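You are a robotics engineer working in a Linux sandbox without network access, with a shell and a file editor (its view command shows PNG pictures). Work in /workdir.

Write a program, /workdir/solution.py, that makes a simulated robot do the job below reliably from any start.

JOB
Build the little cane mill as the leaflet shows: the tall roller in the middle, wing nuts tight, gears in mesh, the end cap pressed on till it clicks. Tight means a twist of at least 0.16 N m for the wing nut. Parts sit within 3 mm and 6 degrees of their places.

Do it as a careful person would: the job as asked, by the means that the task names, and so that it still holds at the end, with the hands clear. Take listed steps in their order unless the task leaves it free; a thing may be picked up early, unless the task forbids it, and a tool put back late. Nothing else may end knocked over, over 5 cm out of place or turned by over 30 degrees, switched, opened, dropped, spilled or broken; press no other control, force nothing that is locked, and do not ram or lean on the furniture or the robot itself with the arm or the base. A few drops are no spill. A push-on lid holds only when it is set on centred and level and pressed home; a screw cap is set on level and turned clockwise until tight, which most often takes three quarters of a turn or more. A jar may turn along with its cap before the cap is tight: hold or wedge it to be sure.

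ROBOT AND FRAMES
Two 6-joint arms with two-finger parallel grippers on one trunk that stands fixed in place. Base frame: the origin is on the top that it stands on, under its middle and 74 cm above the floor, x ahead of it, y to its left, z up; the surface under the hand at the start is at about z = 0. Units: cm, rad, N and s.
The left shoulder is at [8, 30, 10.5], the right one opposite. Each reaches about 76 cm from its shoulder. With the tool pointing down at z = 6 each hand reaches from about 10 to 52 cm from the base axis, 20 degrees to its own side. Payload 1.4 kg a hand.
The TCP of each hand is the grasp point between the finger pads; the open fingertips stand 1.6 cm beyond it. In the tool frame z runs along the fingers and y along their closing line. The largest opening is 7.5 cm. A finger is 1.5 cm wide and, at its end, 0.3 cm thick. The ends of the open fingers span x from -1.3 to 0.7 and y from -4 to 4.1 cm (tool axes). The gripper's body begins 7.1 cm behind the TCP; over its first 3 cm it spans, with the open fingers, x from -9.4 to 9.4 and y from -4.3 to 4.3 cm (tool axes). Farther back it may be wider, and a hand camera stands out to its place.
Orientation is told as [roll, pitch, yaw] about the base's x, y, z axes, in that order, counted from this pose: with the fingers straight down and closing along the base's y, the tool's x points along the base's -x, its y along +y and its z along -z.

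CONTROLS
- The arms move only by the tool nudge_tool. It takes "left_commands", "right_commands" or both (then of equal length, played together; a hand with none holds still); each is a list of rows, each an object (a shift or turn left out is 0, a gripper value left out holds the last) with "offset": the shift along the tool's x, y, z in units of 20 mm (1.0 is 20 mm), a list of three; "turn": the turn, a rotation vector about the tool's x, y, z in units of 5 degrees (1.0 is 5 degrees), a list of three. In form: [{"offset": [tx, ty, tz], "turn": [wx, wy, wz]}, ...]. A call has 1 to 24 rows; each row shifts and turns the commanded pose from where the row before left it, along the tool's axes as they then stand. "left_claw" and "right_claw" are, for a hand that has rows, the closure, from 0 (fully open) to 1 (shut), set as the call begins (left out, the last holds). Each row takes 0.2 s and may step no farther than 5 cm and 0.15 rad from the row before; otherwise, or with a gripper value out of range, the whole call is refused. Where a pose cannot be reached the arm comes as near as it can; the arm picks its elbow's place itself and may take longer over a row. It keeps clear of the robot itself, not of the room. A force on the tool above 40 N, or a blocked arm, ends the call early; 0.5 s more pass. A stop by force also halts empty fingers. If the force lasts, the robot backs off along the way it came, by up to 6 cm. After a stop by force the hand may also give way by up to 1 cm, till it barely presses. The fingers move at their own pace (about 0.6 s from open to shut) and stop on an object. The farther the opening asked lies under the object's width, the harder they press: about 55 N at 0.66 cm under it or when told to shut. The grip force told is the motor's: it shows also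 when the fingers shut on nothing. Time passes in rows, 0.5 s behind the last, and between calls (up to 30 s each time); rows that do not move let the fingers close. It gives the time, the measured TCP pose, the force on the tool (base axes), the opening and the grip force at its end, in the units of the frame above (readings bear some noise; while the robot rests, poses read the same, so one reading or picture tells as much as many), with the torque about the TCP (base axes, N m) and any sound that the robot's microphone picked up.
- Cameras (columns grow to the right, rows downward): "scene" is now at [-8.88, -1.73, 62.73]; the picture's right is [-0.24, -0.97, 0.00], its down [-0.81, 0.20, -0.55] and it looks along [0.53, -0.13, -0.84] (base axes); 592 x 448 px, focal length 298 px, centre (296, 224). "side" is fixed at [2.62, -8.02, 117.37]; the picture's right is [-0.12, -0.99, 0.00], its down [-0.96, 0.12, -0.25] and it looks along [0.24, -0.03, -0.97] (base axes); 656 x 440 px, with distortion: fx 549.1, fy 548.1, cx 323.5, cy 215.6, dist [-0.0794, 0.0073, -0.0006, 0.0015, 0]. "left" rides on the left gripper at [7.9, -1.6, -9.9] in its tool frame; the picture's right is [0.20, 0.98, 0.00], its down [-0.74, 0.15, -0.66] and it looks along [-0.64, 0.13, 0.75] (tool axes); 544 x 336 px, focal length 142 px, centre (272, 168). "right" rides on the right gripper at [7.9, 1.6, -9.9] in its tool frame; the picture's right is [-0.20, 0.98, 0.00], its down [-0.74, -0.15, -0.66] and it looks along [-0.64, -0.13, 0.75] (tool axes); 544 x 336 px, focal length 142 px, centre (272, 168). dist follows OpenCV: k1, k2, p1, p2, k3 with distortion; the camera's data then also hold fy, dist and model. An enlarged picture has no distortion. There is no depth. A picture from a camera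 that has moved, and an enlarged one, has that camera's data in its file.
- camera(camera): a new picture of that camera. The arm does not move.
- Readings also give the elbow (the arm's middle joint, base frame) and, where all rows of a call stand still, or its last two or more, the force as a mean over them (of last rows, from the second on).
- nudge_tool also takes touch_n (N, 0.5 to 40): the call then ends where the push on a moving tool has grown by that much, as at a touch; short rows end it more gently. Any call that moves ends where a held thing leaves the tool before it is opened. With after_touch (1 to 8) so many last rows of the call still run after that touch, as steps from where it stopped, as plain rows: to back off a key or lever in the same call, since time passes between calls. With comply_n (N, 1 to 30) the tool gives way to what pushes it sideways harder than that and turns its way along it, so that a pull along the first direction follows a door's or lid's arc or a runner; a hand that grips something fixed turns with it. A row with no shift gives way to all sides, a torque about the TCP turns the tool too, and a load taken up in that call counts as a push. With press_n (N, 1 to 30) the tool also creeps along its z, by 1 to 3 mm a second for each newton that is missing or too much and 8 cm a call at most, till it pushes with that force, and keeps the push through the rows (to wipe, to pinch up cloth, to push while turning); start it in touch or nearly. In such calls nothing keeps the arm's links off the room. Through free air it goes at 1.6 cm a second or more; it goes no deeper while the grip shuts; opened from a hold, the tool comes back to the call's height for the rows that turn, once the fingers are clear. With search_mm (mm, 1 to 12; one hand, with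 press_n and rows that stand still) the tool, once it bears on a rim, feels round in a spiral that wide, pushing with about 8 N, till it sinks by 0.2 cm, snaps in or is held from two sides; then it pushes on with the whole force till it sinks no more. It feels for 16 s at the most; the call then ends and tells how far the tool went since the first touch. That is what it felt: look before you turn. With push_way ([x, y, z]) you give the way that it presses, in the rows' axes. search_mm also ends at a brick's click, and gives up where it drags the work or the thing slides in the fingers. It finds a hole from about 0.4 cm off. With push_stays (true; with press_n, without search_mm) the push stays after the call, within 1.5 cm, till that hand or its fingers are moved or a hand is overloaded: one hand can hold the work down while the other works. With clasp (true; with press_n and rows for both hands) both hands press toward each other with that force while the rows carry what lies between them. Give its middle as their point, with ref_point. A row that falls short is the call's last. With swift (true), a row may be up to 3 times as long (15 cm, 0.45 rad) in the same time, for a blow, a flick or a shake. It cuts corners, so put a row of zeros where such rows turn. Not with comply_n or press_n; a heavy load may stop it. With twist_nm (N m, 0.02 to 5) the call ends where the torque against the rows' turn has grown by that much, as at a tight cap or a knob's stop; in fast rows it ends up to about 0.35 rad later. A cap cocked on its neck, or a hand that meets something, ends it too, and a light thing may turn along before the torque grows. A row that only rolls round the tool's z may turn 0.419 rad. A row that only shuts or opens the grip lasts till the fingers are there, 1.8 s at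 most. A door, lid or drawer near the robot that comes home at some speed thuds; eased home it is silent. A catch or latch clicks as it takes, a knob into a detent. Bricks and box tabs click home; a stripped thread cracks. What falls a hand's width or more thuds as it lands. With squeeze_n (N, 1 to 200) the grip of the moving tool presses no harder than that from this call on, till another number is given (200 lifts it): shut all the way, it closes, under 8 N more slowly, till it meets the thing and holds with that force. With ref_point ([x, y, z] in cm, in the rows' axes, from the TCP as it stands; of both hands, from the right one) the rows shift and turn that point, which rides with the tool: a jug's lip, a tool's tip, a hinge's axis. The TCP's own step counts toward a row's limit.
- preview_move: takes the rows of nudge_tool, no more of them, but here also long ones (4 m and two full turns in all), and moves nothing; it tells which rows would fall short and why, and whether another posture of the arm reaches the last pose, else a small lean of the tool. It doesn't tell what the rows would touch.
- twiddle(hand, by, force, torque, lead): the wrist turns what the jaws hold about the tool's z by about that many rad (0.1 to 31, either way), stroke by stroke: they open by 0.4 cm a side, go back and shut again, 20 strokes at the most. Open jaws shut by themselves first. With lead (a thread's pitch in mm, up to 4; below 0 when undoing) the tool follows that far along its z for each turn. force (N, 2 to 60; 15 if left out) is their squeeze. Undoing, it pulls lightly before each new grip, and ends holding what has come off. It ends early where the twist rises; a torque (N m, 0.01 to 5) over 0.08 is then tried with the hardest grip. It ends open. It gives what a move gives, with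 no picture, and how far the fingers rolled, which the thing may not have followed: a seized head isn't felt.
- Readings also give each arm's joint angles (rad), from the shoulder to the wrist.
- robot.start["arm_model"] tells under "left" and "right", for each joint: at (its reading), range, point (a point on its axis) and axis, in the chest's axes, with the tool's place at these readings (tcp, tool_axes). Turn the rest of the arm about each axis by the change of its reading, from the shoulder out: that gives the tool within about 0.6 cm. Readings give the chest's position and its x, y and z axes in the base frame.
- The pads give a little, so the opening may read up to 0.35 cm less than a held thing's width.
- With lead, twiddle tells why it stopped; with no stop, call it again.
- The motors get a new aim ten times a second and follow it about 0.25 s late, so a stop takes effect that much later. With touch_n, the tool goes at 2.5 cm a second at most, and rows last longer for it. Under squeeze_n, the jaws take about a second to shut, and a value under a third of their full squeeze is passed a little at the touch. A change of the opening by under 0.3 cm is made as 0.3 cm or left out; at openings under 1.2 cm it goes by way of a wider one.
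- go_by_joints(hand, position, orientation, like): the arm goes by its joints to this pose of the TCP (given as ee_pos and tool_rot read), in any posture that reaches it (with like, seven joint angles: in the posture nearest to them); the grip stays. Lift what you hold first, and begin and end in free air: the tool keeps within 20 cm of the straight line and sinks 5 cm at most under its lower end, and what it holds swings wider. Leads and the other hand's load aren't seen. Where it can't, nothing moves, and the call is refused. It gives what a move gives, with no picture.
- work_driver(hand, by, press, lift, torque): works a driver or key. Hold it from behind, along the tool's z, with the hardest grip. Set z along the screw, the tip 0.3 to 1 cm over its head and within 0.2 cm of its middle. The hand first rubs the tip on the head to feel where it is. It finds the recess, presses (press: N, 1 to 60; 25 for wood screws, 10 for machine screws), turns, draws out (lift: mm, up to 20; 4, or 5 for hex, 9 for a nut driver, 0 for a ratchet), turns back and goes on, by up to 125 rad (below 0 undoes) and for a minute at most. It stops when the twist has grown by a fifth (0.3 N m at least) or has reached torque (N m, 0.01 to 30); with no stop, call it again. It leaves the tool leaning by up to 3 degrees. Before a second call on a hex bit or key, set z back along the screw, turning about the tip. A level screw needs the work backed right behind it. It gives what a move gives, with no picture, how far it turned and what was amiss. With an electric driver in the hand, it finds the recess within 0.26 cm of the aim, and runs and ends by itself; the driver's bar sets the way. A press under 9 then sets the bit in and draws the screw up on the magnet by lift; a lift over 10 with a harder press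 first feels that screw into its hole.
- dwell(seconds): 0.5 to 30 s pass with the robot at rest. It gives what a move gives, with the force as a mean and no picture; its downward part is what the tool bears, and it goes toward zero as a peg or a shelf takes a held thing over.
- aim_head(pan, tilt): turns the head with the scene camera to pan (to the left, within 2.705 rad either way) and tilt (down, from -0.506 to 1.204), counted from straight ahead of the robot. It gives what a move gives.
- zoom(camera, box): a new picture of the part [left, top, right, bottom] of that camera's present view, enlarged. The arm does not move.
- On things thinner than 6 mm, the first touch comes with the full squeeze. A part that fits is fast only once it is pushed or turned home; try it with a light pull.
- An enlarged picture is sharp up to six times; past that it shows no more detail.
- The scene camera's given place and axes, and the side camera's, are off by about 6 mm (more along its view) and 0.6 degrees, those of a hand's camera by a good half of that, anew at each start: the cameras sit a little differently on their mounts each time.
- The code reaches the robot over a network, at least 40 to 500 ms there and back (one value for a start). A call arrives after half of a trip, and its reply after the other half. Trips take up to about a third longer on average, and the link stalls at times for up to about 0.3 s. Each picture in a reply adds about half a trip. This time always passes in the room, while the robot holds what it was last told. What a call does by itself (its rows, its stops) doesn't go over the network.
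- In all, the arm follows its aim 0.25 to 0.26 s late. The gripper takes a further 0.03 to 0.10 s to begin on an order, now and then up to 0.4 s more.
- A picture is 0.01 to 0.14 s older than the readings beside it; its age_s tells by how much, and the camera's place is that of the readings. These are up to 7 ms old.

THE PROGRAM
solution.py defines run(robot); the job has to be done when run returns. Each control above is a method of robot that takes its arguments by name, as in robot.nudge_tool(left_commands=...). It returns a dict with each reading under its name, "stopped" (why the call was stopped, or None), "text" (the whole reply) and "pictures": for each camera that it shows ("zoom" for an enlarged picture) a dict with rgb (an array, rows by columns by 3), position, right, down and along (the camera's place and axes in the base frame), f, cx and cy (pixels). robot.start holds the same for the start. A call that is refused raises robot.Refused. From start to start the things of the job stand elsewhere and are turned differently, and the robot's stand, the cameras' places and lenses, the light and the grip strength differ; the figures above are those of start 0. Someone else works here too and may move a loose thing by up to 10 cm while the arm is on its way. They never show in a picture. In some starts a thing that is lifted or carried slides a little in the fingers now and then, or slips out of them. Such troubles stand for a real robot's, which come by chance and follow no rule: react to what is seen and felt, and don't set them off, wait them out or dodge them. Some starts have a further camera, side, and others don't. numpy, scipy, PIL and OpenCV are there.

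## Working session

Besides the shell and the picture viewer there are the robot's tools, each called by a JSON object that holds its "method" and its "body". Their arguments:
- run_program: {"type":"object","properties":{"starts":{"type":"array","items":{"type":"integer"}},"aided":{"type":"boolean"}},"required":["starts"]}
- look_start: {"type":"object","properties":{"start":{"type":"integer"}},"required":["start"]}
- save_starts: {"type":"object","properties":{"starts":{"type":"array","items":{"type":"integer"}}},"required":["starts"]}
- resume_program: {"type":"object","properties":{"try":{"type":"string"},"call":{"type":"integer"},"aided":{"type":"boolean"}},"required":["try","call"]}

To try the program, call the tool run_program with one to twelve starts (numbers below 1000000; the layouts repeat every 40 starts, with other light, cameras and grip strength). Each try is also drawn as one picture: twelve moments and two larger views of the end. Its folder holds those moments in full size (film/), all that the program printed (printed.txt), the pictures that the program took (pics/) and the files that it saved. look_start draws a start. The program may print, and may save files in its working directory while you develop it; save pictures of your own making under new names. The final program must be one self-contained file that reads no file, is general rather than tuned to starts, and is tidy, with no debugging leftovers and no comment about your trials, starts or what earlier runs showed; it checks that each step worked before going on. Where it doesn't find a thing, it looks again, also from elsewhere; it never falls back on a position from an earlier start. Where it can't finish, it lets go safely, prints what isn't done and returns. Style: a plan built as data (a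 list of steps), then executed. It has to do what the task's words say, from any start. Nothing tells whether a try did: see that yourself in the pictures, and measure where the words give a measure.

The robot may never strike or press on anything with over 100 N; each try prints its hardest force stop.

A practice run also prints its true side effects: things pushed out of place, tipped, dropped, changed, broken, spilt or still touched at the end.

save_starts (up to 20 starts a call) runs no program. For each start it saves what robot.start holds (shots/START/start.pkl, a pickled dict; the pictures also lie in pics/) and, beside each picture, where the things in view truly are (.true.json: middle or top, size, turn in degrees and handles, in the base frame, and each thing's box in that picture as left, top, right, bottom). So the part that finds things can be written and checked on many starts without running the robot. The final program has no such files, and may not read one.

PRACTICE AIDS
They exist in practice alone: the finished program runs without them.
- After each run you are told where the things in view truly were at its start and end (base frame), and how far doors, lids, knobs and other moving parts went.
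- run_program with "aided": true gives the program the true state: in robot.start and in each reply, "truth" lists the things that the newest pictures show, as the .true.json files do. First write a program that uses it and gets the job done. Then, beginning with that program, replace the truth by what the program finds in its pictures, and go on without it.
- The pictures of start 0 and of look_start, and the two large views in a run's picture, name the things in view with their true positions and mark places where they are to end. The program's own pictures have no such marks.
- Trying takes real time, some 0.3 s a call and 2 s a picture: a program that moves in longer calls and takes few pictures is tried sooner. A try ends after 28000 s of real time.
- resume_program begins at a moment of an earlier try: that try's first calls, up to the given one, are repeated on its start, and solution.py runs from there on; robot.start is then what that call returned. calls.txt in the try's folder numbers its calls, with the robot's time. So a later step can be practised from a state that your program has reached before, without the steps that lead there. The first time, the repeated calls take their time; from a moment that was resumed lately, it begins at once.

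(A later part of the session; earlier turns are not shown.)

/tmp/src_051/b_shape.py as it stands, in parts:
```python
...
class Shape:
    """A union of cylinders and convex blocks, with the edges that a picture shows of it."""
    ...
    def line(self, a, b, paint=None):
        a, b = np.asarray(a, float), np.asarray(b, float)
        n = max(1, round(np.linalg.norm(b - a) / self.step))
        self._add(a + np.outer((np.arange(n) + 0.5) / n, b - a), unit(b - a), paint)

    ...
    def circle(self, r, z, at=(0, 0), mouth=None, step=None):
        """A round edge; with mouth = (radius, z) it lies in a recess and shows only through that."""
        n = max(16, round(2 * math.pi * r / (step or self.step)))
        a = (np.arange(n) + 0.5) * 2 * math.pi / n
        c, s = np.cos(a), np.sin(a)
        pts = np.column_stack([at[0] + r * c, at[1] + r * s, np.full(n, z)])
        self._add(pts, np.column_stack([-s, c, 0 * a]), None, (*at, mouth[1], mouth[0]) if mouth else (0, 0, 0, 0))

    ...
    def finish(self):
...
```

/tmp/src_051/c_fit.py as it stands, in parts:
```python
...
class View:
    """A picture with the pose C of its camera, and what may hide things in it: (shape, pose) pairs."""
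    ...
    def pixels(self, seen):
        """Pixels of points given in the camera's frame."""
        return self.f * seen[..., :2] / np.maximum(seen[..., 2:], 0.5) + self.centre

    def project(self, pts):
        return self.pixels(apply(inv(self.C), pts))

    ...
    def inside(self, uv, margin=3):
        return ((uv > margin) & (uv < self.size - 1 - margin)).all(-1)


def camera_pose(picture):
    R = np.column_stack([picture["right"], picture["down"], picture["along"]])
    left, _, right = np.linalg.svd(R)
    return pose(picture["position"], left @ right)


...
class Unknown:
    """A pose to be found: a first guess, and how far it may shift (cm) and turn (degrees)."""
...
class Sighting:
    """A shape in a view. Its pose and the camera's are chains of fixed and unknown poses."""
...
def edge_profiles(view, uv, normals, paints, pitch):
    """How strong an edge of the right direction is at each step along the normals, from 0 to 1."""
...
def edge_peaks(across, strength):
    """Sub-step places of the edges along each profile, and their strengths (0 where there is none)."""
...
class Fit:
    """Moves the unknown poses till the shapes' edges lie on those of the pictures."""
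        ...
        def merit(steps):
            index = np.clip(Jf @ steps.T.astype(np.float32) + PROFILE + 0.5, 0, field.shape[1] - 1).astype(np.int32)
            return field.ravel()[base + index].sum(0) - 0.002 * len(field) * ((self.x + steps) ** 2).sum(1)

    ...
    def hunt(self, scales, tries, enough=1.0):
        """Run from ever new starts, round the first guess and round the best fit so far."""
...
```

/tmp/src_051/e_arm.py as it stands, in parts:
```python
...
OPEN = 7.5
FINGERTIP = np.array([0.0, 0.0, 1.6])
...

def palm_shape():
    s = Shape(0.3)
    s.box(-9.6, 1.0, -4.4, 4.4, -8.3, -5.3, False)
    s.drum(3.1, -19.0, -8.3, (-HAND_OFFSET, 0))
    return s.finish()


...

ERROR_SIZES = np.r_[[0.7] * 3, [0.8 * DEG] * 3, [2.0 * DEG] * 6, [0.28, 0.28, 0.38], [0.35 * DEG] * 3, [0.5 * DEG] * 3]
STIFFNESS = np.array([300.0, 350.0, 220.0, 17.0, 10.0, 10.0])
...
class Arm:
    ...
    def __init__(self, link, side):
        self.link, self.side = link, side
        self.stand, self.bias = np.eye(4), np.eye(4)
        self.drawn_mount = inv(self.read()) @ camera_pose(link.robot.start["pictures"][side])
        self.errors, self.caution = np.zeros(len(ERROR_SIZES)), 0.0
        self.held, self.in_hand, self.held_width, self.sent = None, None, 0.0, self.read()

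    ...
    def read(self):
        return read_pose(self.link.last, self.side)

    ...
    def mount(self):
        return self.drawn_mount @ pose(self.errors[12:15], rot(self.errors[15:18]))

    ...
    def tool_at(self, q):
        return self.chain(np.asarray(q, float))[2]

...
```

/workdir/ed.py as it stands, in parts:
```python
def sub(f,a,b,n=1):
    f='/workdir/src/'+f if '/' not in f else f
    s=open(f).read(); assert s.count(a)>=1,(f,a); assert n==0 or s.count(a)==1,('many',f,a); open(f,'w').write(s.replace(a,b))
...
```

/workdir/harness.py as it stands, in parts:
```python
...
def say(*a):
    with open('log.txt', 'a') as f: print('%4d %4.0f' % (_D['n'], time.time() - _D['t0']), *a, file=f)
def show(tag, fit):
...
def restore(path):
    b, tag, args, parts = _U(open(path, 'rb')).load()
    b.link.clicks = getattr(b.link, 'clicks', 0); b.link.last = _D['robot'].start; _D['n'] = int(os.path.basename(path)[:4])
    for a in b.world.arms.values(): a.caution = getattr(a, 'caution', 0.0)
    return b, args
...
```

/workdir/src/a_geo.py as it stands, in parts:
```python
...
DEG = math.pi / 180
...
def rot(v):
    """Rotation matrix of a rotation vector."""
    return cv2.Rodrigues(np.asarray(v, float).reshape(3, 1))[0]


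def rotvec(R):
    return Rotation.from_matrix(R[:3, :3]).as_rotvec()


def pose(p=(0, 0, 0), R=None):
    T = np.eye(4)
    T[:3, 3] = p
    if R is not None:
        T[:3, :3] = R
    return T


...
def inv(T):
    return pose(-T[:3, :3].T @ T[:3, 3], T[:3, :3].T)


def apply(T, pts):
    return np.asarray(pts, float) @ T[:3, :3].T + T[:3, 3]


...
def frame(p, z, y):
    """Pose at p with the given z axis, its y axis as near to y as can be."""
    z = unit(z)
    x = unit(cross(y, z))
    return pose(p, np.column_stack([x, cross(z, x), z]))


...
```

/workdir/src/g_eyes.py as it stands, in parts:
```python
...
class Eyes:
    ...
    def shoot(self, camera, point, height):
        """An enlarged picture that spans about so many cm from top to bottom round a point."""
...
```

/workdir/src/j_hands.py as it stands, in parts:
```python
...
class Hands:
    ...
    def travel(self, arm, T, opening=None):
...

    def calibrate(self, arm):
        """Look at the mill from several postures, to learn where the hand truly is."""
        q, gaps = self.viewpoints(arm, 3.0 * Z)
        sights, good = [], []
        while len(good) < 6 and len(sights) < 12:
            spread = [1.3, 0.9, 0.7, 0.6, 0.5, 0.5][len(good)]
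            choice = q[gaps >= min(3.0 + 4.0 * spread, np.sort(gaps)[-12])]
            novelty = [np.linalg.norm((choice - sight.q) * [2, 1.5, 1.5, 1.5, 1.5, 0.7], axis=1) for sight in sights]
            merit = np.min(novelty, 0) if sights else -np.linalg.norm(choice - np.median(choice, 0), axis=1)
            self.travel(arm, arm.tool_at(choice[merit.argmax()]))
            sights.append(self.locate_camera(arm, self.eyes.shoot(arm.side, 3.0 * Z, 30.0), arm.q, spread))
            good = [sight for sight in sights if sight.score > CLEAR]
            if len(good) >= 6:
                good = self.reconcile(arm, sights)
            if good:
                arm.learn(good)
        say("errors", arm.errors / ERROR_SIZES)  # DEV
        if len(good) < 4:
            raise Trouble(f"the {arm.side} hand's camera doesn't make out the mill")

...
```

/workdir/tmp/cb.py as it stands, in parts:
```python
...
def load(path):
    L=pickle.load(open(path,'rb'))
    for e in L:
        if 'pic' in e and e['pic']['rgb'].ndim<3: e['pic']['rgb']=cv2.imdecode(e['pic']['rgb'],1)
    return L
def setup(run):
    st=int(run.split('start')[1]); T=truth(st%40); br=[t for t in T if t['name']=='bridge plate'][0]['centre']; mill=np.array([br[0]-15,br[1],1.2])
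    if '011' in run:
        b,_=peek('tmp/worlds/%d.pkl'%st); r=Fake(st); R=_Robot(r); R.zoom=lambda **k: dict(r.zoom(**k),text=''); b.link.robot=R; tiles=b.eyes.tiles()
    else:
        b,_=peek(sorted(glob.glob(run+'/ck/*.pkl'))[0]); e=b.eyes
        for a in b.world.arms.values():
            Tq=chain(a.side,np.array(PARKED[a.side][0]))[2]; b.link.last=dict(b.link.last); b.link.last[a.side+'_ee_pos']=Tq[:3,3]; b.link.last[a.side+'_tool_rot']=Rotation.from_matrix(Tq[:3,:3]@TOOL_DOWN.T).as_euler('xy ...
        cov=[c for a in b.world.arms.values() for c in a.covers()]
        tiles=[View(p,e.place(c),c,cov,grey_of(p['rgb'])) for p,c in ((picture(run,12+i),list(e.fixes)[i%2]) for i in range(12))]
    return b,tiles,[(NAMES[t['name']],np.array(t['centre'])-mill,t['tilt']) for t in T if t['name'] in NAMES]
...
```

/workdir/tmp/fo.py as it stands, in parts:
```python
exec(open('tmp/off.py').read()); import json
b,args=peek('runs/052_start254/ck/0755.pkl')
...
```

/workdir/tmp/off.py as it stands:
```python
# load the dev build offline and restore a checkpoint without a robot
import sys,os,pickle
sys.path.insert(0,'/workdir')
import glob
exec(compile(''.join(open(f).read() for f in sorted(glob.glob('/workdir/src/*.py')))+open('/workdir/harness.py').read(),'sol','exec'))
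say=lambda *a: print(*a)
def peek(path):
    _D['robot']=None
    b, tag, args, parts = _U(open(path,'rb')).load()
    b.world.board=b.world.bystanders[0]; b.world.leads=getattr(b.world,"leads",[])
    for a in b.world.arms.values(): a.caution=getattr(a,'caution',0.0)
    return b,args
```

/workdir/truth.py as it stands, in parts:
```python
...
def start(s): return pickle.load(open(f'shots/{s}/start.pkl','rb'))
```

View /workdir/tmp/m.jpg

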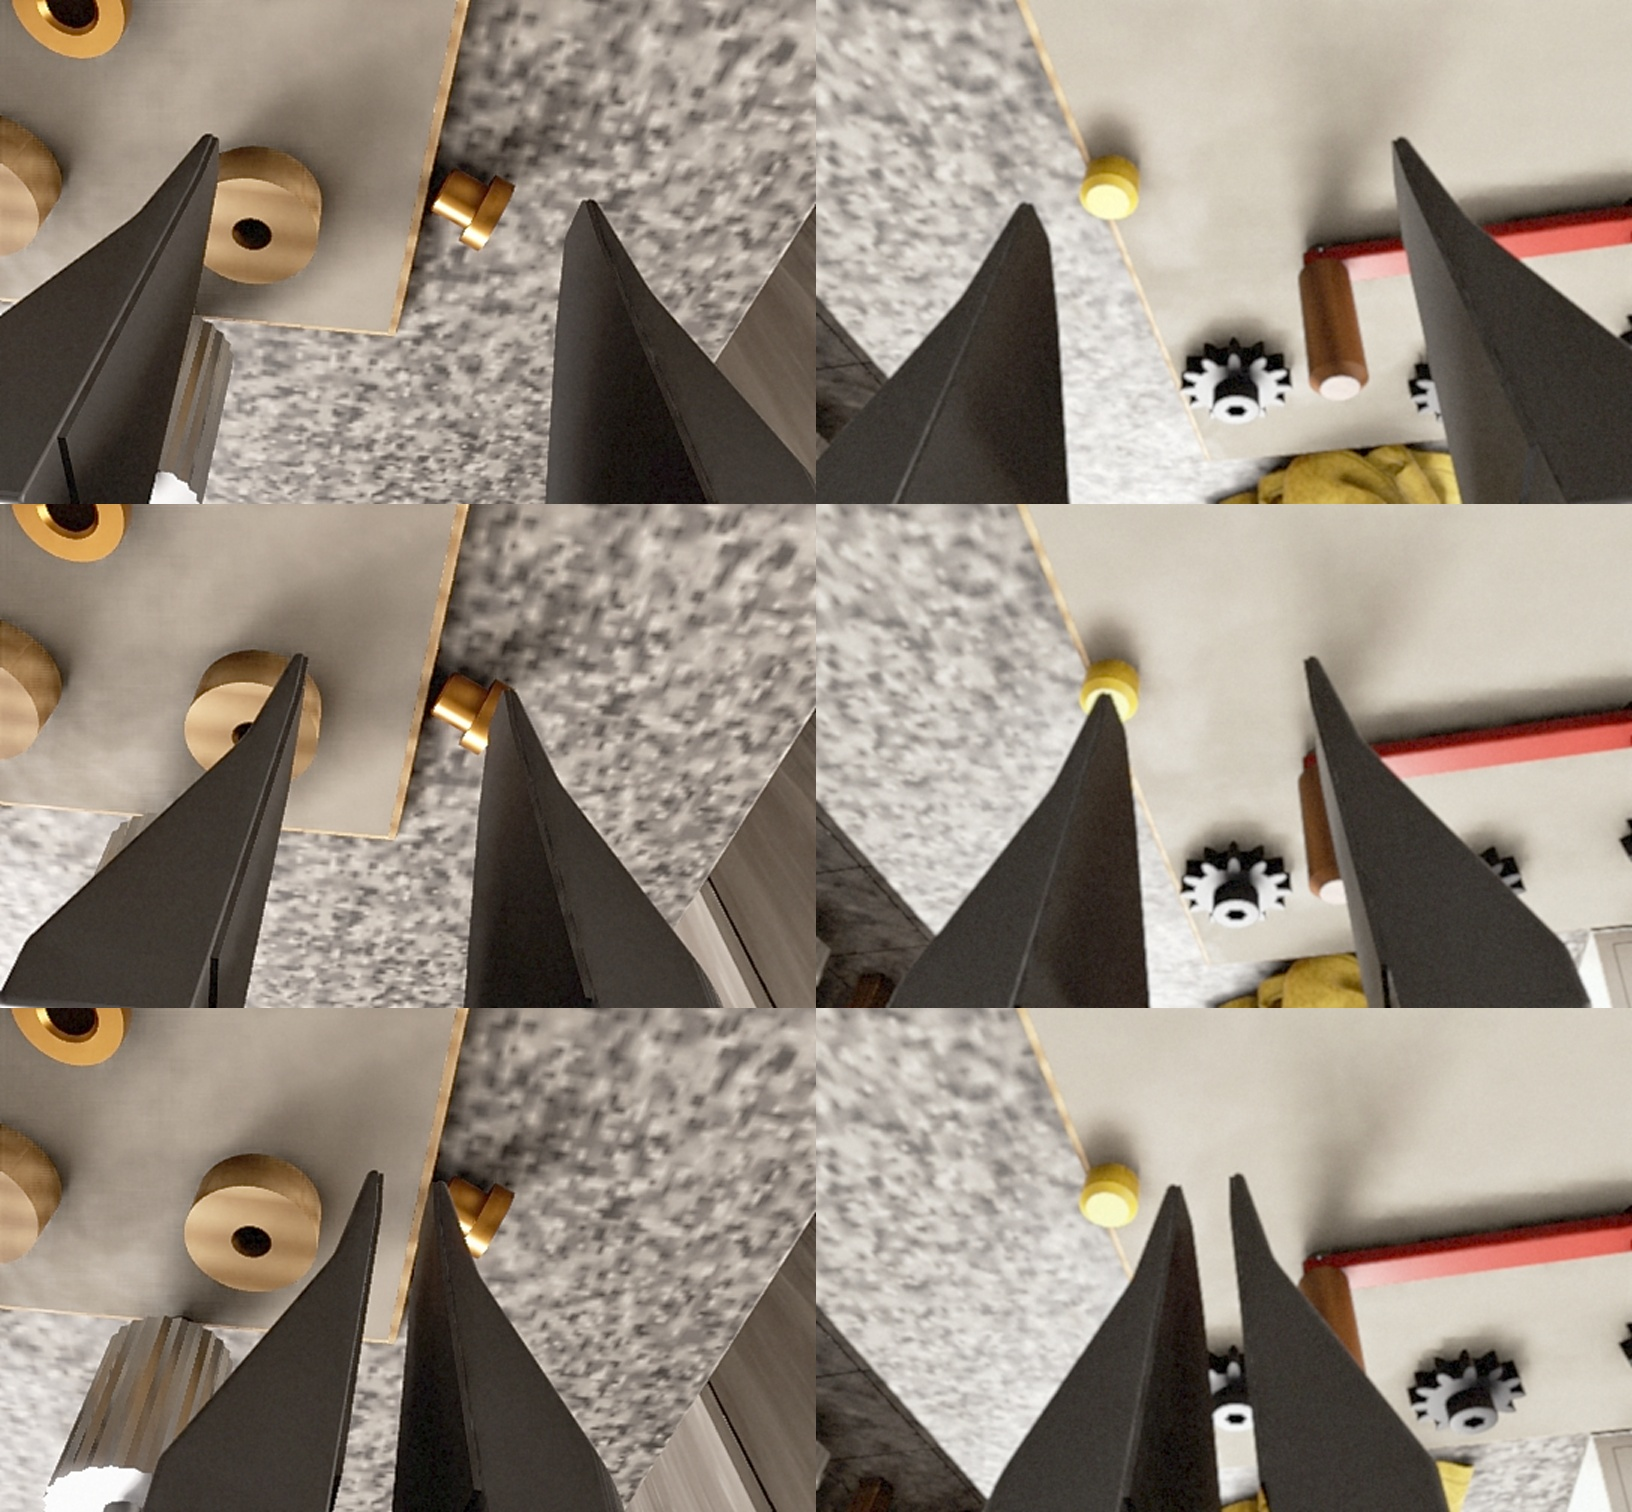

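```bash
cd /workdir && export OMP_NUM_THREADS=1 OPENBLAS_NUM_THREADS=1 && cat > tmp/ff.py <<'EOF'
exec(open('tmp/off.py').read())
from scipy import sparse
cams=[]
for f in sorted(glob.glob('runs/054_*/fing.pkl')):
    d=pickle.load(open(f,'rb'))
    for s in ('left','right'): cams.append((f[14:17],s,[e for e in d if e['side']==s]))
V=np.array([(0.8,2.4,-4.2),(0.5,0.62,-0.3),(0.3,0.22,1.5),(0.3,0.0,1.5),(-0.7,0,1.5),(-4.0,0,-1.9)])
V0=V.copy()
def outline(V,op):
    s=Shape(0.08)
    for k in (1,-1):
        P=V*(1,k,1)+(0,k*op/2,0)
        for a,b in zip(P,P[1:]): s.line(a,b)
    return s.finish()
SIG=np.r_[0.28,0.28,0.38,[0.35*DEG]*3]
def mount(c,x): return c[2][0]['mount']@pose(x[:3]*SIG[:3],rot(x[3:]*SIG[3:]))
xs=np.zeros((len(cams),6))
def coarse():
    for i,c in enumerate(cams):
        e=c[2][0]; u=Unknown(e['mount'],[.28,.28,.38],0.01,axes=e['mount'][:3,:3])
        fit=Fit([Sighting(View(e['pic'],e['mount']),outline(V,e['op']),[np.eye(4)],[u]) for e in c[2][:2]],[u]).hunt((1,.4,.1,0),3)
        xs[i]=np.r_[u.x[:3],0,0,0]
seg=np.repeat(np.arange(5),[24,12,2,6,24]); sh=np.concatenate([(np.arange(n)+.5)/n*.9+.05 for n in (24,12,2,6,24)])
def proj(V,e,M,k):
    P=V*(1,k,1)+(0,k*e['op']/2,0); v=e.setdefault('v',None) or View(e['pic'],M); e['v']=v
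    uv=v.pixels(apply(inv(M),P)); a,b=uv[seg],uv[seg+1]; d=b-a; d/=np.linalg.norm(d,axis=1)[:,None]
    return a+(b-a)*sh[:,None],np.column_stack([-d[:,1],d[:,0]])
def measure(rng):
    obs=[]
    for i,c in enumerate(cams):
        M=mount(c,xs[i])
        for e in c[2]:
            for k in (1,-1):
                uv,n=proj(V,e,M,k); v=e['v']
                pl,pw=edge_peaks(*edge_profiles(v,uv,n,np.zeros(len(uv),int),1.0))
                pull=pw*np.exp(-.5*(pl/rng)**2); t=pl[np.arange(len(uv)),pull.argmax(1)]
                w=(pull.max(1)>0.1)*v.inside(uv)*1.0
                if e['op']<7 and k==(1 if c[1]=='right' else -1): w[seg>=3]=0
                obs.append((i,e,k,uv+n*t[:,None],w))
    return obs
coarse()
for rng in (5,4,2.5,1.5,1.0):
    obs=measure(rng)
    def res(p):
        W=p[:18].reshape(6,3); X_=p[18:].reshape(-1,6); Ms=[mount(c,x) for c,x in zip(cams,X_)]; r=[]
        for i,e,k,pt,w in obs:
            uv,n=proj(W,e,Ms[i],k); d=((pt-uv)*n).sum(1)*w/1.5; r.append(d/(1+d*d*4)**.25)
        return np.concatenate(r+[(W-V0).ravel()/np.array([1,.3,1,1,1,1,1,1,1,1,1,1,1,1,1,1,1,.3]),p[18:]])
    n=len(seg); S=sparse.lil_matrix((len(obs)*n+18+xs.size,18+xs.size),dtype=int); S[:,:18]=1
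    for j,o in enumerate(obs): S[j*n:(j+1)*n,18+6*o[0]:24+6*o[0]]=1
    for j in range(xs.size): S[len(obs)*n+18+j,18+j]=1
    r=optimize.least_squares(res,np.r_[V.ravel(),xs.ravel()],jac_sparsity=S,max_nfev=12,x_scale='jac')
    V=r.x[:18].reshape(6,3); xs=r.x[18:].reshape(-1,6)
    print(rng,r.cost,np.sqrt(np.mean(r.fun[:len(obs)*n]**2))*1.5); print(np.round(V,3).tolist())
for c,x in zip(cams,xs):
    run=sorted(glob.glob('runs/05[12]_start'+c[0]+'/ck/*.pkl'))
    b,_=peek(run[1]); a=b.world.arms[c[1]]
    print(c[0],c[1],x[:3]*SIG[:3],x[3:]*SIG[3:]/DEG,'learned',a.errors[12:15],a.errors[15:18]/DEG,'tip diff',apply(inv(a.mount),FINGERTIP)-apply(inv(mount(c,x)),FINGERTIP))
print('mean',(xs*SIG)[0::2].mean(0),(xs*SIG)[1::2].mean(0),'sd',xs.std(0))
pickle.dump((V,xs),open('tmp/ff.pkl','wb'))
out=[]
for i in (12,13,18,19):
    c=cams[i]; e=c[2][0]; im=cv2.resize(e['pic']['rgb'][...,::-1],None,fx=1.5,fy=1.5,interpolation=cv2.INTER_CUBIC)
    for k in (1,-1):
        for p in proj(V,e,mount(c,xs[i]),k)[0]: cv2.circle(im,tuple(((p*1.5+.25)*16).astype(int)),16,(0,255,0),-1,cv2.LINE_AA,4)
    out.append(im)
cv2.imwrite('tmp/m.jpg',np.vstack([np.hstack(out[:2]),np.hstack(out[2:])]))
EOF
time python3 tmp/ff.py
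```

```text
5 1075.994187248143 0.6877241415128346
[[1.067, 2.332, -4.394], [0.45, 0.473, 0.513], [0.437, 0.275, 1.666], [0.369, 0.028, 1.636], [-0.739, -0.018, 1.53], [-3.835, 0.125, -1.913]]
4 798.6334099528941 0.5894303571329254
[[1.125, 2.304, -4.495], [0.435, 0.5, 0.418], [0.437, 0.272, 1.652], [0.353, 0.028, 1.658], [-0.78, -0.018, 1.504], [-3.832, 0.128, -1.913]]
2.5 434.0949086709055 0.42865622073127196
[[1.114, 2.3, -4.535], [0.437, 0.469, 0.567], [0.439, 0.271, 1.645], [0.359, 0.023, 1.641], [-0.796, -0.018, 1.485], [-3.836, 0.129, -1.913]]
1.5 237.04494588720164 0.30947420236210244
[[1.083, 2.31, -4.529], [0.44, 0.446, 0.688], [0.445, 0.267, 1.629], [0.369, 0.018, 1.62], [-0.804, -0.018, 1.471], [-3.833, 0.13, -1.913]]
1.0 170.54638781168768 0.2568755570231751
[[1.068, 2.312, -4.525], [0.44, 0.431, 0.772], [0.447, 0.266, 1.623], [0.367, 0.02, 1.621], [-0.809, -0.019, 1.459], [-3.827, 0.129, -1.913]]
218 left [0.11 0.14 0.63] [-0.14 -0.2  -0.03] learned [0.07 0.23 0.37] [ 0.07  0.06 -0.16] tip diff [-0.02 -0.04  0.27]
218 right [0.14 0.08 0.21] [ 0.07 -0.11  0.12] learned [ 0.1  -0.03  0.01] [-0.27 -0.09  0.01] tip diff [0.04 0.03 0.19]
224 left [0.13 0.11 0.36] [-0.12  0.07 -0.26] learned [ 0.19 -0.05  0.1 ] [-0.71 -0.06 -0.16] tip diff [-0.04  0.01  0.24]
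224 right [-0.16  0.31 -0.09] [-0.07 -0.03  0.4 ] learned [-0.26  0.27 -0.22] [-0.17  0.25  0.36] tip diff [0.03 0.02 0.13]
234 left [-0.1   0.08 -0.13] [ 0.12 -0.08  0.07] learned [-0.09 -0.02 -0.26] [-0.06 -0.03 -0.03] tip diff [-0.01  0.06  0.12]
234 right [-0.03 -0.01 -0.35] [ 0.03  0.08 -0.03] learned [-0.02 -0.07 -0.45] [ 0.   -0.15 -0.08] tip diff [0.05 0.06 0.1 ]
235 left [-0.24  0.15 -0.37] [0.3  0.07 0.39] learned [-0.27  0.24 -0.6 ] [0.35 0.26 0.29] tip diff [-0.01 -0.08  0.23]
235 right [ 0.1  -0.23  0.04] [0.12 0.14 0.02] learned [ 0.04 -0.2  -0.15] [0.1  0.17 0.15] tip diff [ 0.05 -0.04  0.2 ]
245 left [ 0.08 -0.11  0.68] [ 0.   -0.13  0.06] learned [ 0.04 -0.02  0.31] [0.13 0.14 0.05] tip diff [-0.02 -0.06  0.38]
245 right [ 0.02  0.06 -0.09] [-0.14  0.15 -0.05] learned [-0.01  0.06 -0.22] [-0.21  0.09  0.12] tip diff [ 0.03 -0.01  0.13]
247 left [0.15 0.41 0.34] [-0.14  0.08 -0.18] learned [0.2  0.4  0.07] [-0.2   0.01  0.06] tip diff [-0.03 -0.01  0.27]
247 right [0.03 0.07 0.2 ] [ 0.06  0.29 -0.31] learned [0.13 0.06 0.04] [ 0.06 -0.09 -0.12] tip diff [-0.01  0.01  0.16]
248 left [ 0.12 -0.01 -0.12] [0.02 0.13 0.26] learned [ 0.1  -0.09 -0.3 ] [0.25 0.38 0.36] tip diff [-0.04  0.14  0.18]
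248 right [ 0.31 -0.06 -0.29] [0.16 0.1  0.03] learned [ 0.22 -0.08 -0.44] [ 0.12  0.09 -0.07] tip diff [0.1  0.01 0.15]
250 left [-0.1   0.14 -0.39] [-0.1  -0.26 -0.12] learned [-0.11  0.02 -0.57] [-0.34 -0.23 -0.02] tip diff [0.   0.06 0.18]
250 right [-0.07  0.09 -0.49] [ 0.03 -0.   -0.11] learned [-0.12  0.12 -0.74] [ 0.21 -0.1  -0.07] tip diff [0.07 0.01 0.25]
252 left [-0.39 -0.38  0.3 ] [-0.09  0.11  0.17] learned [-0.38  0.37 -0.14] [-0.06 -0.27 -0.  ] tip diff [ 0.09 -0.74  0.44]
252 right [ 0.14 -0.32  0.15] [-0.22 -0.1  -0.22] learned [ 0.21  0.31 -0.25] [-0.19 -0.02 -0.03] tip diff [-0.09 -0.62  0.4 ]
254 left [-0.28 -0.09  0.38] [-0.12 -0.01  0.07] learned [-0.23 -0.07  0.17] [0.02 0.06 0.28] tip diff [-0.08  0.01  0.21]
254 right [ 0.11 -0.04 -0.24] [ 0.05  0.14 -0.03] learned [ 0.1   0.21 -0.62] [0.04 0.02 0.07] tip diff [ 0.04 -0.26  0.38]
256 left [ 0.01 -0.32 -0.3 ] [ 0.27 -0.04  0.01] learned [ 0.03 -0.35 -0.48] [ 0.09 -0.11 -0.02] tip diff [-0.   -0.02  0.17]
256 right [-0.25 -0.09 -0.58] [-0.26  0.05 -0.03] learned [-0.16  0.47 -0.88] [-0.18  0.02  0.21] tip diff [-0.08 -0.54  0.3 ]
257 left [ 0.37 -0.01  0.04] [0.13 0.12 0.21] learned [ 0.35 -0.06 -0.2 ] [-0.08  0.27 -0.03] tip diff [-0.01  0.    0.24]
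257 right [-0.11  0.04 -0.04] [ 0.04  0.16 -0.06] learned [-0.1   0.08 -0.23] [0.22 0.02 0.05] tip diff [ 0.03 -0.    0.19]
mean [-0.01  0.01  0.12  0.   -0.    0.  ] [ 0.02 -0.01 -0.13 -0.    0.   -0.  ] sd [0.64 0.65 0.89 0.4  0.36 0.51]
real	0m17.468s
user	0m16.717s
sys	0m0.420s
```

View /workdir/tmp/m.jpg

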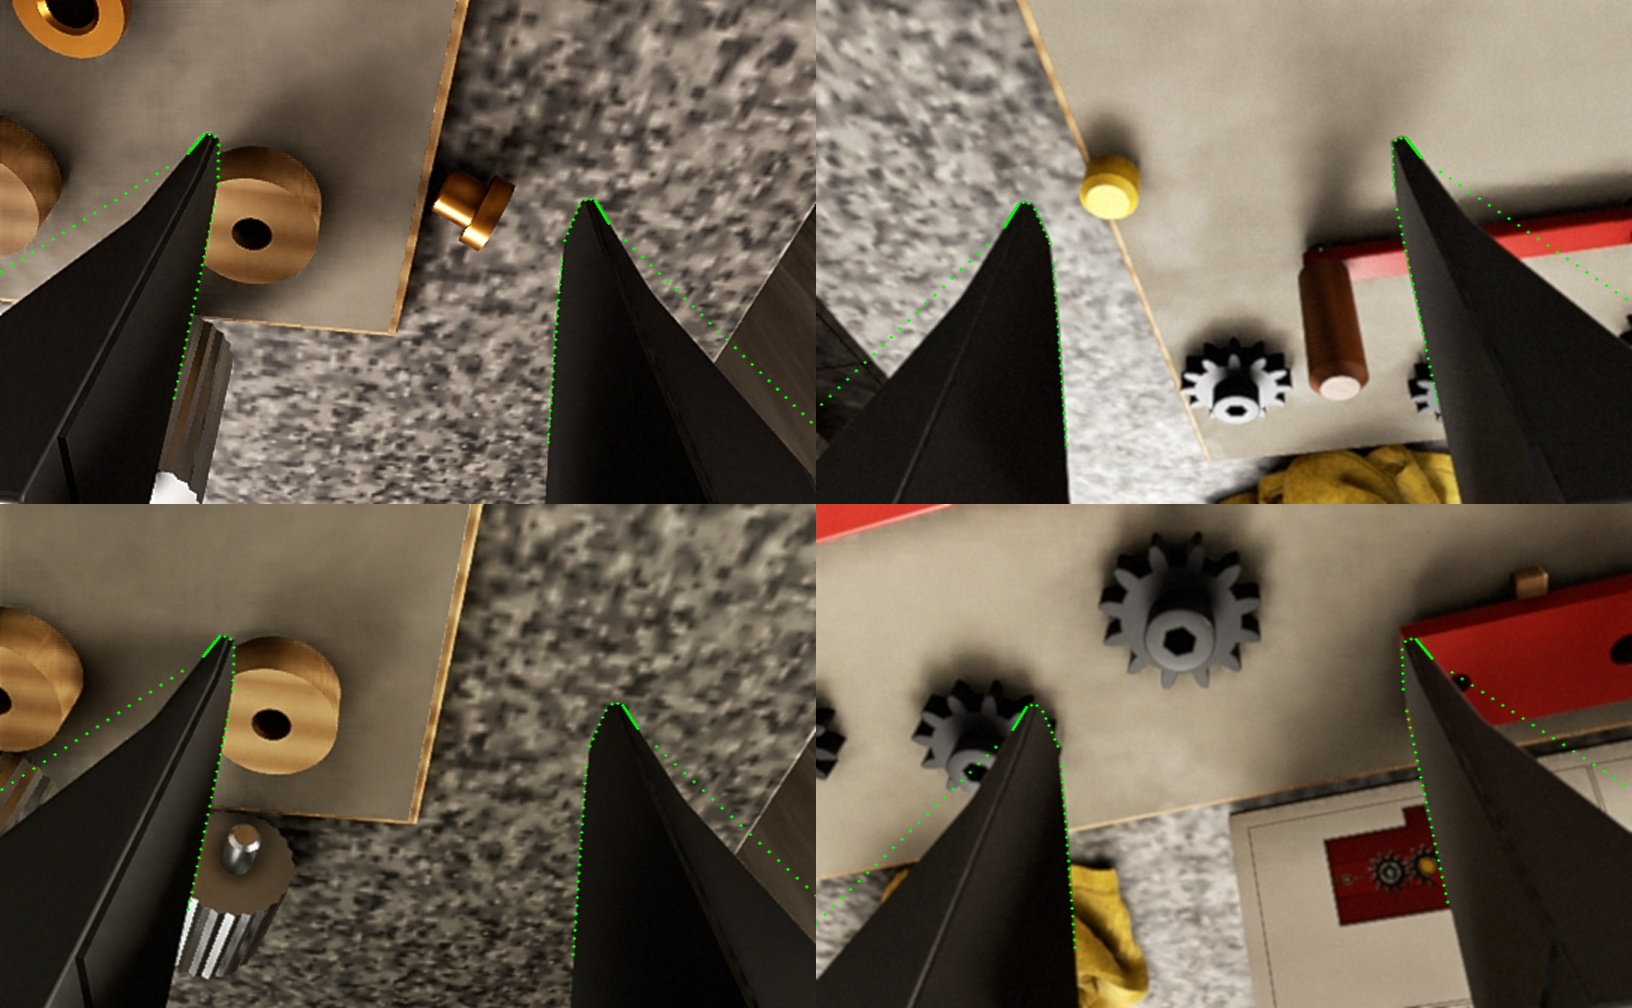

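```bash
cd /workdir && export OMP_NUM_THREADS=1 OPENBLAS_NUM_THREADS=1 && python3 - <<'EOF'
src=open('tmp/ff.py').read()
exec(src[:src.index('coarse()\nfor')])
V,xs=pickle.load(open('tmp/ff.pkl','rb'))
def tri(obs):
    def r(p):
        o=[]
        for i,j,k,u,v in obs:
            c=cams[i]; e=c[2][j]; M=mount(c,xs[i])
            o+=list(View(e['pic'],M).project(p*(1,k,1)+(0,k*e['op']/2,0))-np.array([u,v])/1.5)
        return o
    s=optimize.least_squares(r,[0.5,1,-2]); print(s.x,s.fun)
tri([(12,0,-1,135,217),(12,0,1,660,303),(13,0,-1,152,288),(13,0,1,656,222),(12,2,-1,335,255),(13,2,1,458,252)])
tri([(12,1,-1,25,436),(13,1,1,749,441),(12,2,-1,162,444),(13,2,1,616,450)])
EOF
```

```text
[ 0.44  0.76 -1.21] [-0.05  0.38 -6.17 -4.71 -5.9   8.52 -1.74  0.54 -1.17 -4.87 -0.13  0.46]
[ 0.69  2.44 -5.46] [ 0.89 -3.14  0.5  -0.96  0.06  1.36  0.48  2.86]
```

```bash
cd /workdir && export OMP_NUM_THREADS=1 OPENBLAS_NUM_THREADS=1 && sed -i 's/^V=np.array.*/V=np.array([(0.66,2.25,-5.0),(0.44,0.76,-1.2),(0.44,0.27,1.6),(0.37,0.02,1.6),(-0.8,0,1.46),(-3.83,0.12,-1.9)])/' tmp/ff.py && sed -i 's/hunt((1,.4,.1,0),3)/hunt((1,.4,.1,0),6)/' tmp/ff.py && python3 tmp/ff.py
```

```text
5 262.02542836509787 0.3243010859062212
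[[0.513, 2.311, -4.799], [0.505, 0.761, -1.079], [0.476, 0.278, 1.724], [0.404, 0.028, 1.716], [-0.751, -0.019, 1.528], [-3.826, 0.128, -1.9]]
4 230.0699823504389 0.30081732081344903
[[0.513, 2.309, -4.793], [0.505, 0.761, -1.08], [0.477, 0.278, 1.724], [0.404, 0.027, 1.715], [-0.754, -0.021, 1.52], [-3.828, 0.13, -1.9]]
2.5 201.49656147858803 0.27809140860421233
[[0.514, 2.307, -4.791], [0.505, 0.761, -1.079], [0.478, 0.278, 1.723], [0.405, 0.025, 1.71], [-0.759, -0.02, 1.519], [-3.828, 0.13, -1.9]]
1.5 176.8114730046644 0.2569033401192943
[[0.516, 2.305, -4.791], [0.504, 0.761, -1.077], [0.477, 0.278, 1.724], [0.408, 0.022, 1.704], [-0.764, -0.019, 1.52], [-3.825, 0.13, -1.9]]
1.0 164.84932178671826 0.24612868671647248
[[0.517, 2.304, -4.792], [0.504, 0.761, -1.077], [0.477, 0.278, 1.724], [0.408, 0.021, 1.703], [-0.768, -0.018, 1.52], [-3.823, 0.129, -1.901]]
218 left [0.09 0.11 0.66] [ 0.06 -0.09 -0.  ] learned [0.07 0.23 0.37] [ 0.07  0.06 -0.16] tip diff [-0.01 -0.12  0.29]
218 right [ 0.1  -0.07  0.24] [-0.21 -0.    0.13] learned [ 0.1  -0.03  0.01] [-0.27 -0.09  0.01] tip diff [ 0.03 -0.06  0.23]
224 left [ 0.17 -0.09  0.4 ] [-0.54 -0.08 -0.31] learned [ 0.19 -0.05  0.1 ] [-0.71 -0.06 -0.16] tip diff [-0.03 -0.08  0.29]
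224 right [-0.23  0.21 -0.06] [-0.13  0.18  0.5 ] learned [-0.26  0.27 -0.22] [-0.17  0.25  0.36] tip diff [ 0.02 -0.07  0.16]
234 left [-0.07 -0.05 -0.1 ] [-0.06 -0.13  0.07] learned [-0.09 -0.02 -0.26] [-0.06 -0.03 -0.03] tip diff [-0.   -0.02  0.15]
234 right [ 0.02 -0.08 -0.33] [ 0.08 -0.15 -0.12] learned [-0.02 -0.07 -0.45] [ 0.   -0.15 -0.08] tip diff [ 0.04 -0.02  0.12]
235 left [-0.24  0.09 -0.35] [0.37 0.11 0.43] learned [-0.27  0.24 -0.6 ] [0.35 0.26 0.29] tip diff [-0.   -0.16  0.25]
235 right [ 0.06 -0.31  0.06] [0.11 0.27 0.04] learned [ 0.04 -0.2  -0.15] [0.1  0.17 0.15] tip diff [ 0.04 -0.12  0.22]
245 left [ 0.08 -0.17  0.7 ] [ 0.07 -0.08  0.02] learned [ 0.04 -0.02  0.31] [0.13 0.14 0.05] tip diff [-0.02 -0.14  0.4 ]
245 right [-0.02 -0.03 -0.06] [-0.19  0.27  0.03] learned [-0.01  0.06 -0.22] [-0.21  0.09  0.12] tip diff [ 0.03 -0.1   0.16]
247 left [0.14 0.29 0.37] [-0.29  0.17 -0.15] learned [0.2  0.4  0.07] [-0.2   0.01  0.06] tip diff [-0.02 -0.1   0.31]
247 right [0.05 0.05 0.21] [ 0.26  0.18 -0.39] learned [0.13 0.06 0.04] [ 0.06 -0.09 -0.12] tip diff [-0.02 -0.06  0.16]
248 left [ 0.07 -0.04 -0.1 ] [0.2  0.34 0.31] learned [ 0.1  -0.09 -0.3 ] [0.25 0.38 0.36] tip diff [-0.04  0.06  0.2 ]
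248 right [ 0.34 -0.11 -0.27] [ 0.26 -0.04  0.04] learned [ 0.22 -0.08 -0.44] [ 0.12  0.09 -0.07] tip diff [ 0.09 -0.07  0.18]
250 left [-0.08  0.01 -0.37] [-0.3  -0.31 -0.13] learned [-0.11  0.02 -0.57] [-0.34 -0.23 -0.02] tip diff [ 0.02 -0.03  0.2 ]
250 right [-0.08  0.06 -0.47] [ 0.22 -0.01 -0.09] learned [-0.12  0.12 -0.74] [ 0.21 -0.1  -0.07] tip diff [ 0.06 -0.07  0.27]
252 left [-0.35  0.22  0.15] [ 0.09 -0.33  0.18] learned [-0.38  0.37 -0.14] [-0.06 -0.27 -0.  ] tip diff [ 0.03 -0.19  0.29]
252 right [ 0.13  0.29 -0.02] [-0.02  0.21 -0.27] learned [ 0.21  0.31 -0.25] [-0.19 -0.02 -0.03] tip diff [-0.03 -0.06  0.23]
254 left [-0.29 -0.14  0.4 ] [0.01 0.06 0.07] learned [-0.23 -0.07  0.17] [0.02 0.06 0.28] tip diff [-0.07 -0.07  0.23]
254 right [ 0.09 -0.13 -0.22] [0.04 0.18 0.06] learned [ 0.1   0.21 -0.62] [0.04 0.02 0.07] tip diff [ 0.03 -0.35  0.4 ]
256 left [ 0.05 -0.44 -0.28] [ 0.1  -0.16 -0.02] learned [ 0.03 -0.35 -0.48] [ 0.09 -0.11 -0.02] tip diff [ 0.01 -0.1   0.2 ]
256 right [-0.22  0.53 -0.74] [-0.11  0.23  0.03] learned [-0.16  0.47 -0.88] [-0.18  0.02  0.21] tip diff [-0.01  0.04  0.14]
257 left [ 0.39 -0.14  0.08] [-0.07  0.11  0.23] learned [ 0.35 -0.06 -0.2 ] [-0.08  0.27 -0.03] tip diff [ 0.   -0.09  0.28]
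257 right [-0.12 -0.01 -0.01] [ 0.2   0.19 -0.04] learned [-0.1   0.08 -0.23] [0.22 0.02 0.05] tip diff [ 0.02 -0.08  0.22]
mean [-0.   -0.03  0.13 -0.   -0.    0.  ] [ 0.01  0.03 -0.14  0.    0.   -0.  ] sd [0.64 0.72 0.91 0.59 0.52 0.59]
```

View /workdir/tmp/m.jpg

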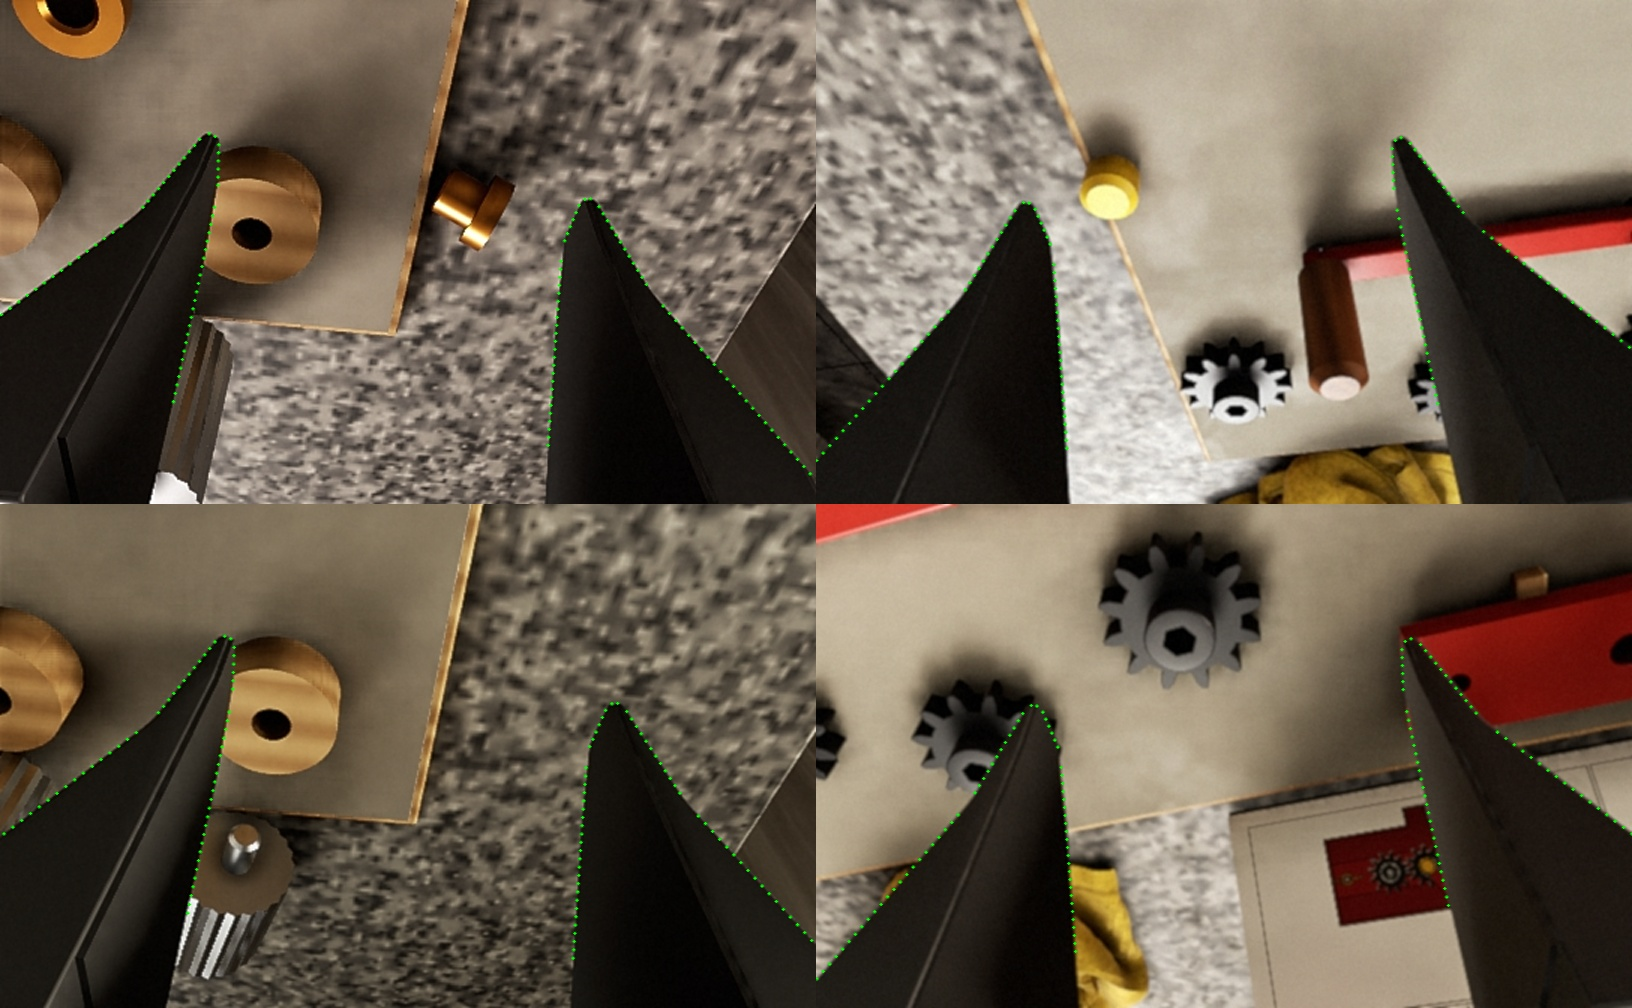

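```bash
cd /workdir && export OMP_NUM_THREADS=1 OPENBLAS_NUM_THREADS=1 && cat > tmp/e1.py <<'EOF'
exec(open('ed.py').read())
sub('src/e_arm.py','''def palm_shape():''','''def open_fingers_shape():
    """The outline that the hand's camera sees of its open fingers, in the tool's frame."""
    s = Shape(0.08)
    corners = np.array([(0.577, 2.304, -4.942), (0.564, 0.761, -1.227), (0.537, 0.278, 1.574), (0.468, 0.021, 1.553),
                        (-0.708, -0.018, 1.37), (-3.763, 0.129, -2.051)]) + Y * OPEN / 2
    for (a, b), sign in itertools.product(zip(corners, corners[1:]), (1, -1)):
        s.line(a * (1, sign, 1), b * (1, sign, 1))
    return s.finish()


def palm_shape():''')
sub('src/e_arm.py','''[2.0 * DEG] * 6, [0.28, 0.28, 0.38], [0.35 * DEG] * 3, [0.5 * DEG] * 3]''','''[2.0 * DEG] * 6, [0.3] * 3, [0.3 * DEG] * 3, [0.5 * DEG] * 3]''')
sub('src/e_arm.py','''        self.drawn_mount = inv(self.read()) @ camera_pose(link.robot.start["pictures"][side])
        self.errors, self.caution''','''        self.first_mount, self.mount_doubt = inv(self.read()) @ camera_pose(link.robot.start["pictures"][side]), 1.0
        self.errors, self.caution''')
sub('src/e_arm.py','''        return self.drawn_mount @ pose(self.errors[12:15], rot(self.errors[15:18]))''','''        return pose(self.mount_doubt * self.errors[12:15], rot(self.errors[15:18])) @ self.first_mount''')
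sub('src/j_hands.py','''    def calibrate(self, arm):
        """Look at the mill from several postures, to learn where the hand truly is."""
''','''    def sight_fingers(self, arm):
        """Put the camera's place on the hand right by where the open fingers show."""
        view, mount = self.eyes.shoot(arm.side, apply(arm.tool, -0.6 * Z), 9.5), Unknown(arm.mount, 0.33, 0.3)
        view.covers = []
        fit = Fit([Sighting(view, open_fingers_shape(), [np.eye(4)], [mount])], [mount]).hunt((1.0, 0.4, 0.1, 0.0, 0.0), 12)
        say("fingers", arm.side, "%.2f" % fit.score, mount.x)  # DEV
        if fit.score > 0.5:
            arm.first_mount, arm.mount_doubt, arm.errors[12:18] = mount.T, 0.13, 0.0

    def calibrate(self, arm):
        """Look at the mill from several postures, to learn where the hand truly is."""
''')
sub('src/j_hands.py','''            self.travel(arm, arm.tool_at(choice[merit.argmax()]))
''','''            self.travel(arm, arm.tool_at(choice[merit.argmax()]))
            if arm.mount_doubt == 1.0:
                self.sight_fingers(arm)
''')
EOF
python3 tmp/e1.py; sed -i 's/drawn_mount/first_mount/' tmp/rep.py
cat >> harness.py <<'EOF'
def _old_arm(a):
    if hasattr(a, 'drawn_mount'):
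        a.first_mount, a.mount_doubt = a.drawn_mount @ pose(a.errors[12:15], rot(a.errors[15:18])), 1.0; a.errors[12:18] = 0; del a.drawn_mount
EOF
sed -i "s/for a in b.world.arms.values(): a.caution = getattr(a, 'caution', 0.0)/for a in b.world.arms.values(): _old_arm(a)/" harness.py
sed -i "s/for a in b.world.arms.values(): a.caution=getattr(a,'caution',0.0)/for a in b.world.arms.values(): a.caution=getattr(a,'caution',0.0); _old_arm(a)/" tmp/off.py
cat > tmp/ff2.py <<'EOF'
src=open('tmp/ff.py').read()
exec(src[:src.index('def coarse')])
V,xs=pickle.load(open('tmp/ff.pkl','rb'))
import time
for c,x in zip(cams,xs):
    e=c[2][0]; m=Unknown(e['mount'],0.33,0.3); t=time.time()
    fit=Fit([Sighting(View(e['pic'],e['mount']),open_fingers_shape(),[np.eye(4)],[m])],[m]).hunt((1,.4,.1,0,0),12)
    ref=pose((0.06,0,-0.15))@mount(c,x); D=m.T@inv(ref)
    print(c[0],c[1],'%.2f'%fit.score,apply(D,FINGERTIP)-FINGERTIP,rotvec(D)/DEG,'%.1f'%(time.time()-t))
EOF
python3 tmp/ff2.py
```

```text
218 left 0.77 [ 0.   -0.01 -0.01] [-0.03 -0.05 -0.07] 0.4
218 right 0.76 [ 0.01 -0.   -0.01] [ 0.    0.01 -0.04] 0.4
224 left 0.76 [ 0.01 -0.   -0.  ] [0.03 0.12 0.  ] 0.3
224 right 0.77 [ 0.   -0.   -0.01] [ 0.02  0.03 -0.02] 0.3
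234 left 0.71 [-0.01 -0.    0.03] [-0.04  0.04 -0.12] 0.4
234 right 0.75 [-0.02 -0.    0.02] [-0.01 -0.05  0.02] 0.4
235 left 0.74 [-0.01 -0.    0.01] [ 0.01 -0.09 -0.06] 0.4
235 right 0.73 [-0.01  0.    0.01] [ 0.11 -0.03  0.18] 0.4
245 left 0.72 [-0.01 -0.    0.01] [ 0.03  0.02 -0.03] 0.3
245 right 0.71 [-0.    0.    0.01] [0.08 0.05 0.06] 0.4
247 left 0.74 [0. 0. 0.] [0.05 0.08 0.04] 0.4
247 right 0.71 [-0.02  0.01  0.02] [ 0.12 -0.05  0.24] 0.3
248 left 0.78 [-0.01  0.    0.  ] [ 0.08 -0.07  0.07] 0.4
248 right 0.75 [-0.01 -0.    0.01] [-0.06 -0.08 -0.08] 0.3
250 left 0.77 [ 0.   -0.01 -0.  ] [-0.07  0.02 -0.12] 0.4
250 right 0.75 [ 0.  0. -0.] [-0.04 -0.02 -0.01] 0.4
252 left 0.72 [-0.01 -0.01  0.01] [-0.11 -0.03 -0.21] 0.4
252 right 0.63 [-0.03 -0.    0.02] [ 0.15 -0.21  0.16] 0.4
254 left 0.74 [-0. -0.  0.] [0.04 0.01 0.02] 0.3
254 right 0.61 [-0.    0.   -0.01] [-0.01 -0.01  0.06] 0.3
256 left 0.72 [-0.01 -0.    0.02] [-0.06  0.   -0.12] 0.6
256 right 0.81 [-0.01  0.    0.01] [ 0.11 -0.03  0.14] 0.3
257 left 0.77 [-0.01 -0.01  0.  ] [ 0.02 -0.01 -0.05] 0.4
257 right 0.74 [-0.01  0.01 -0.  ] [0.02 0.01 0.1 ] 0.4
```

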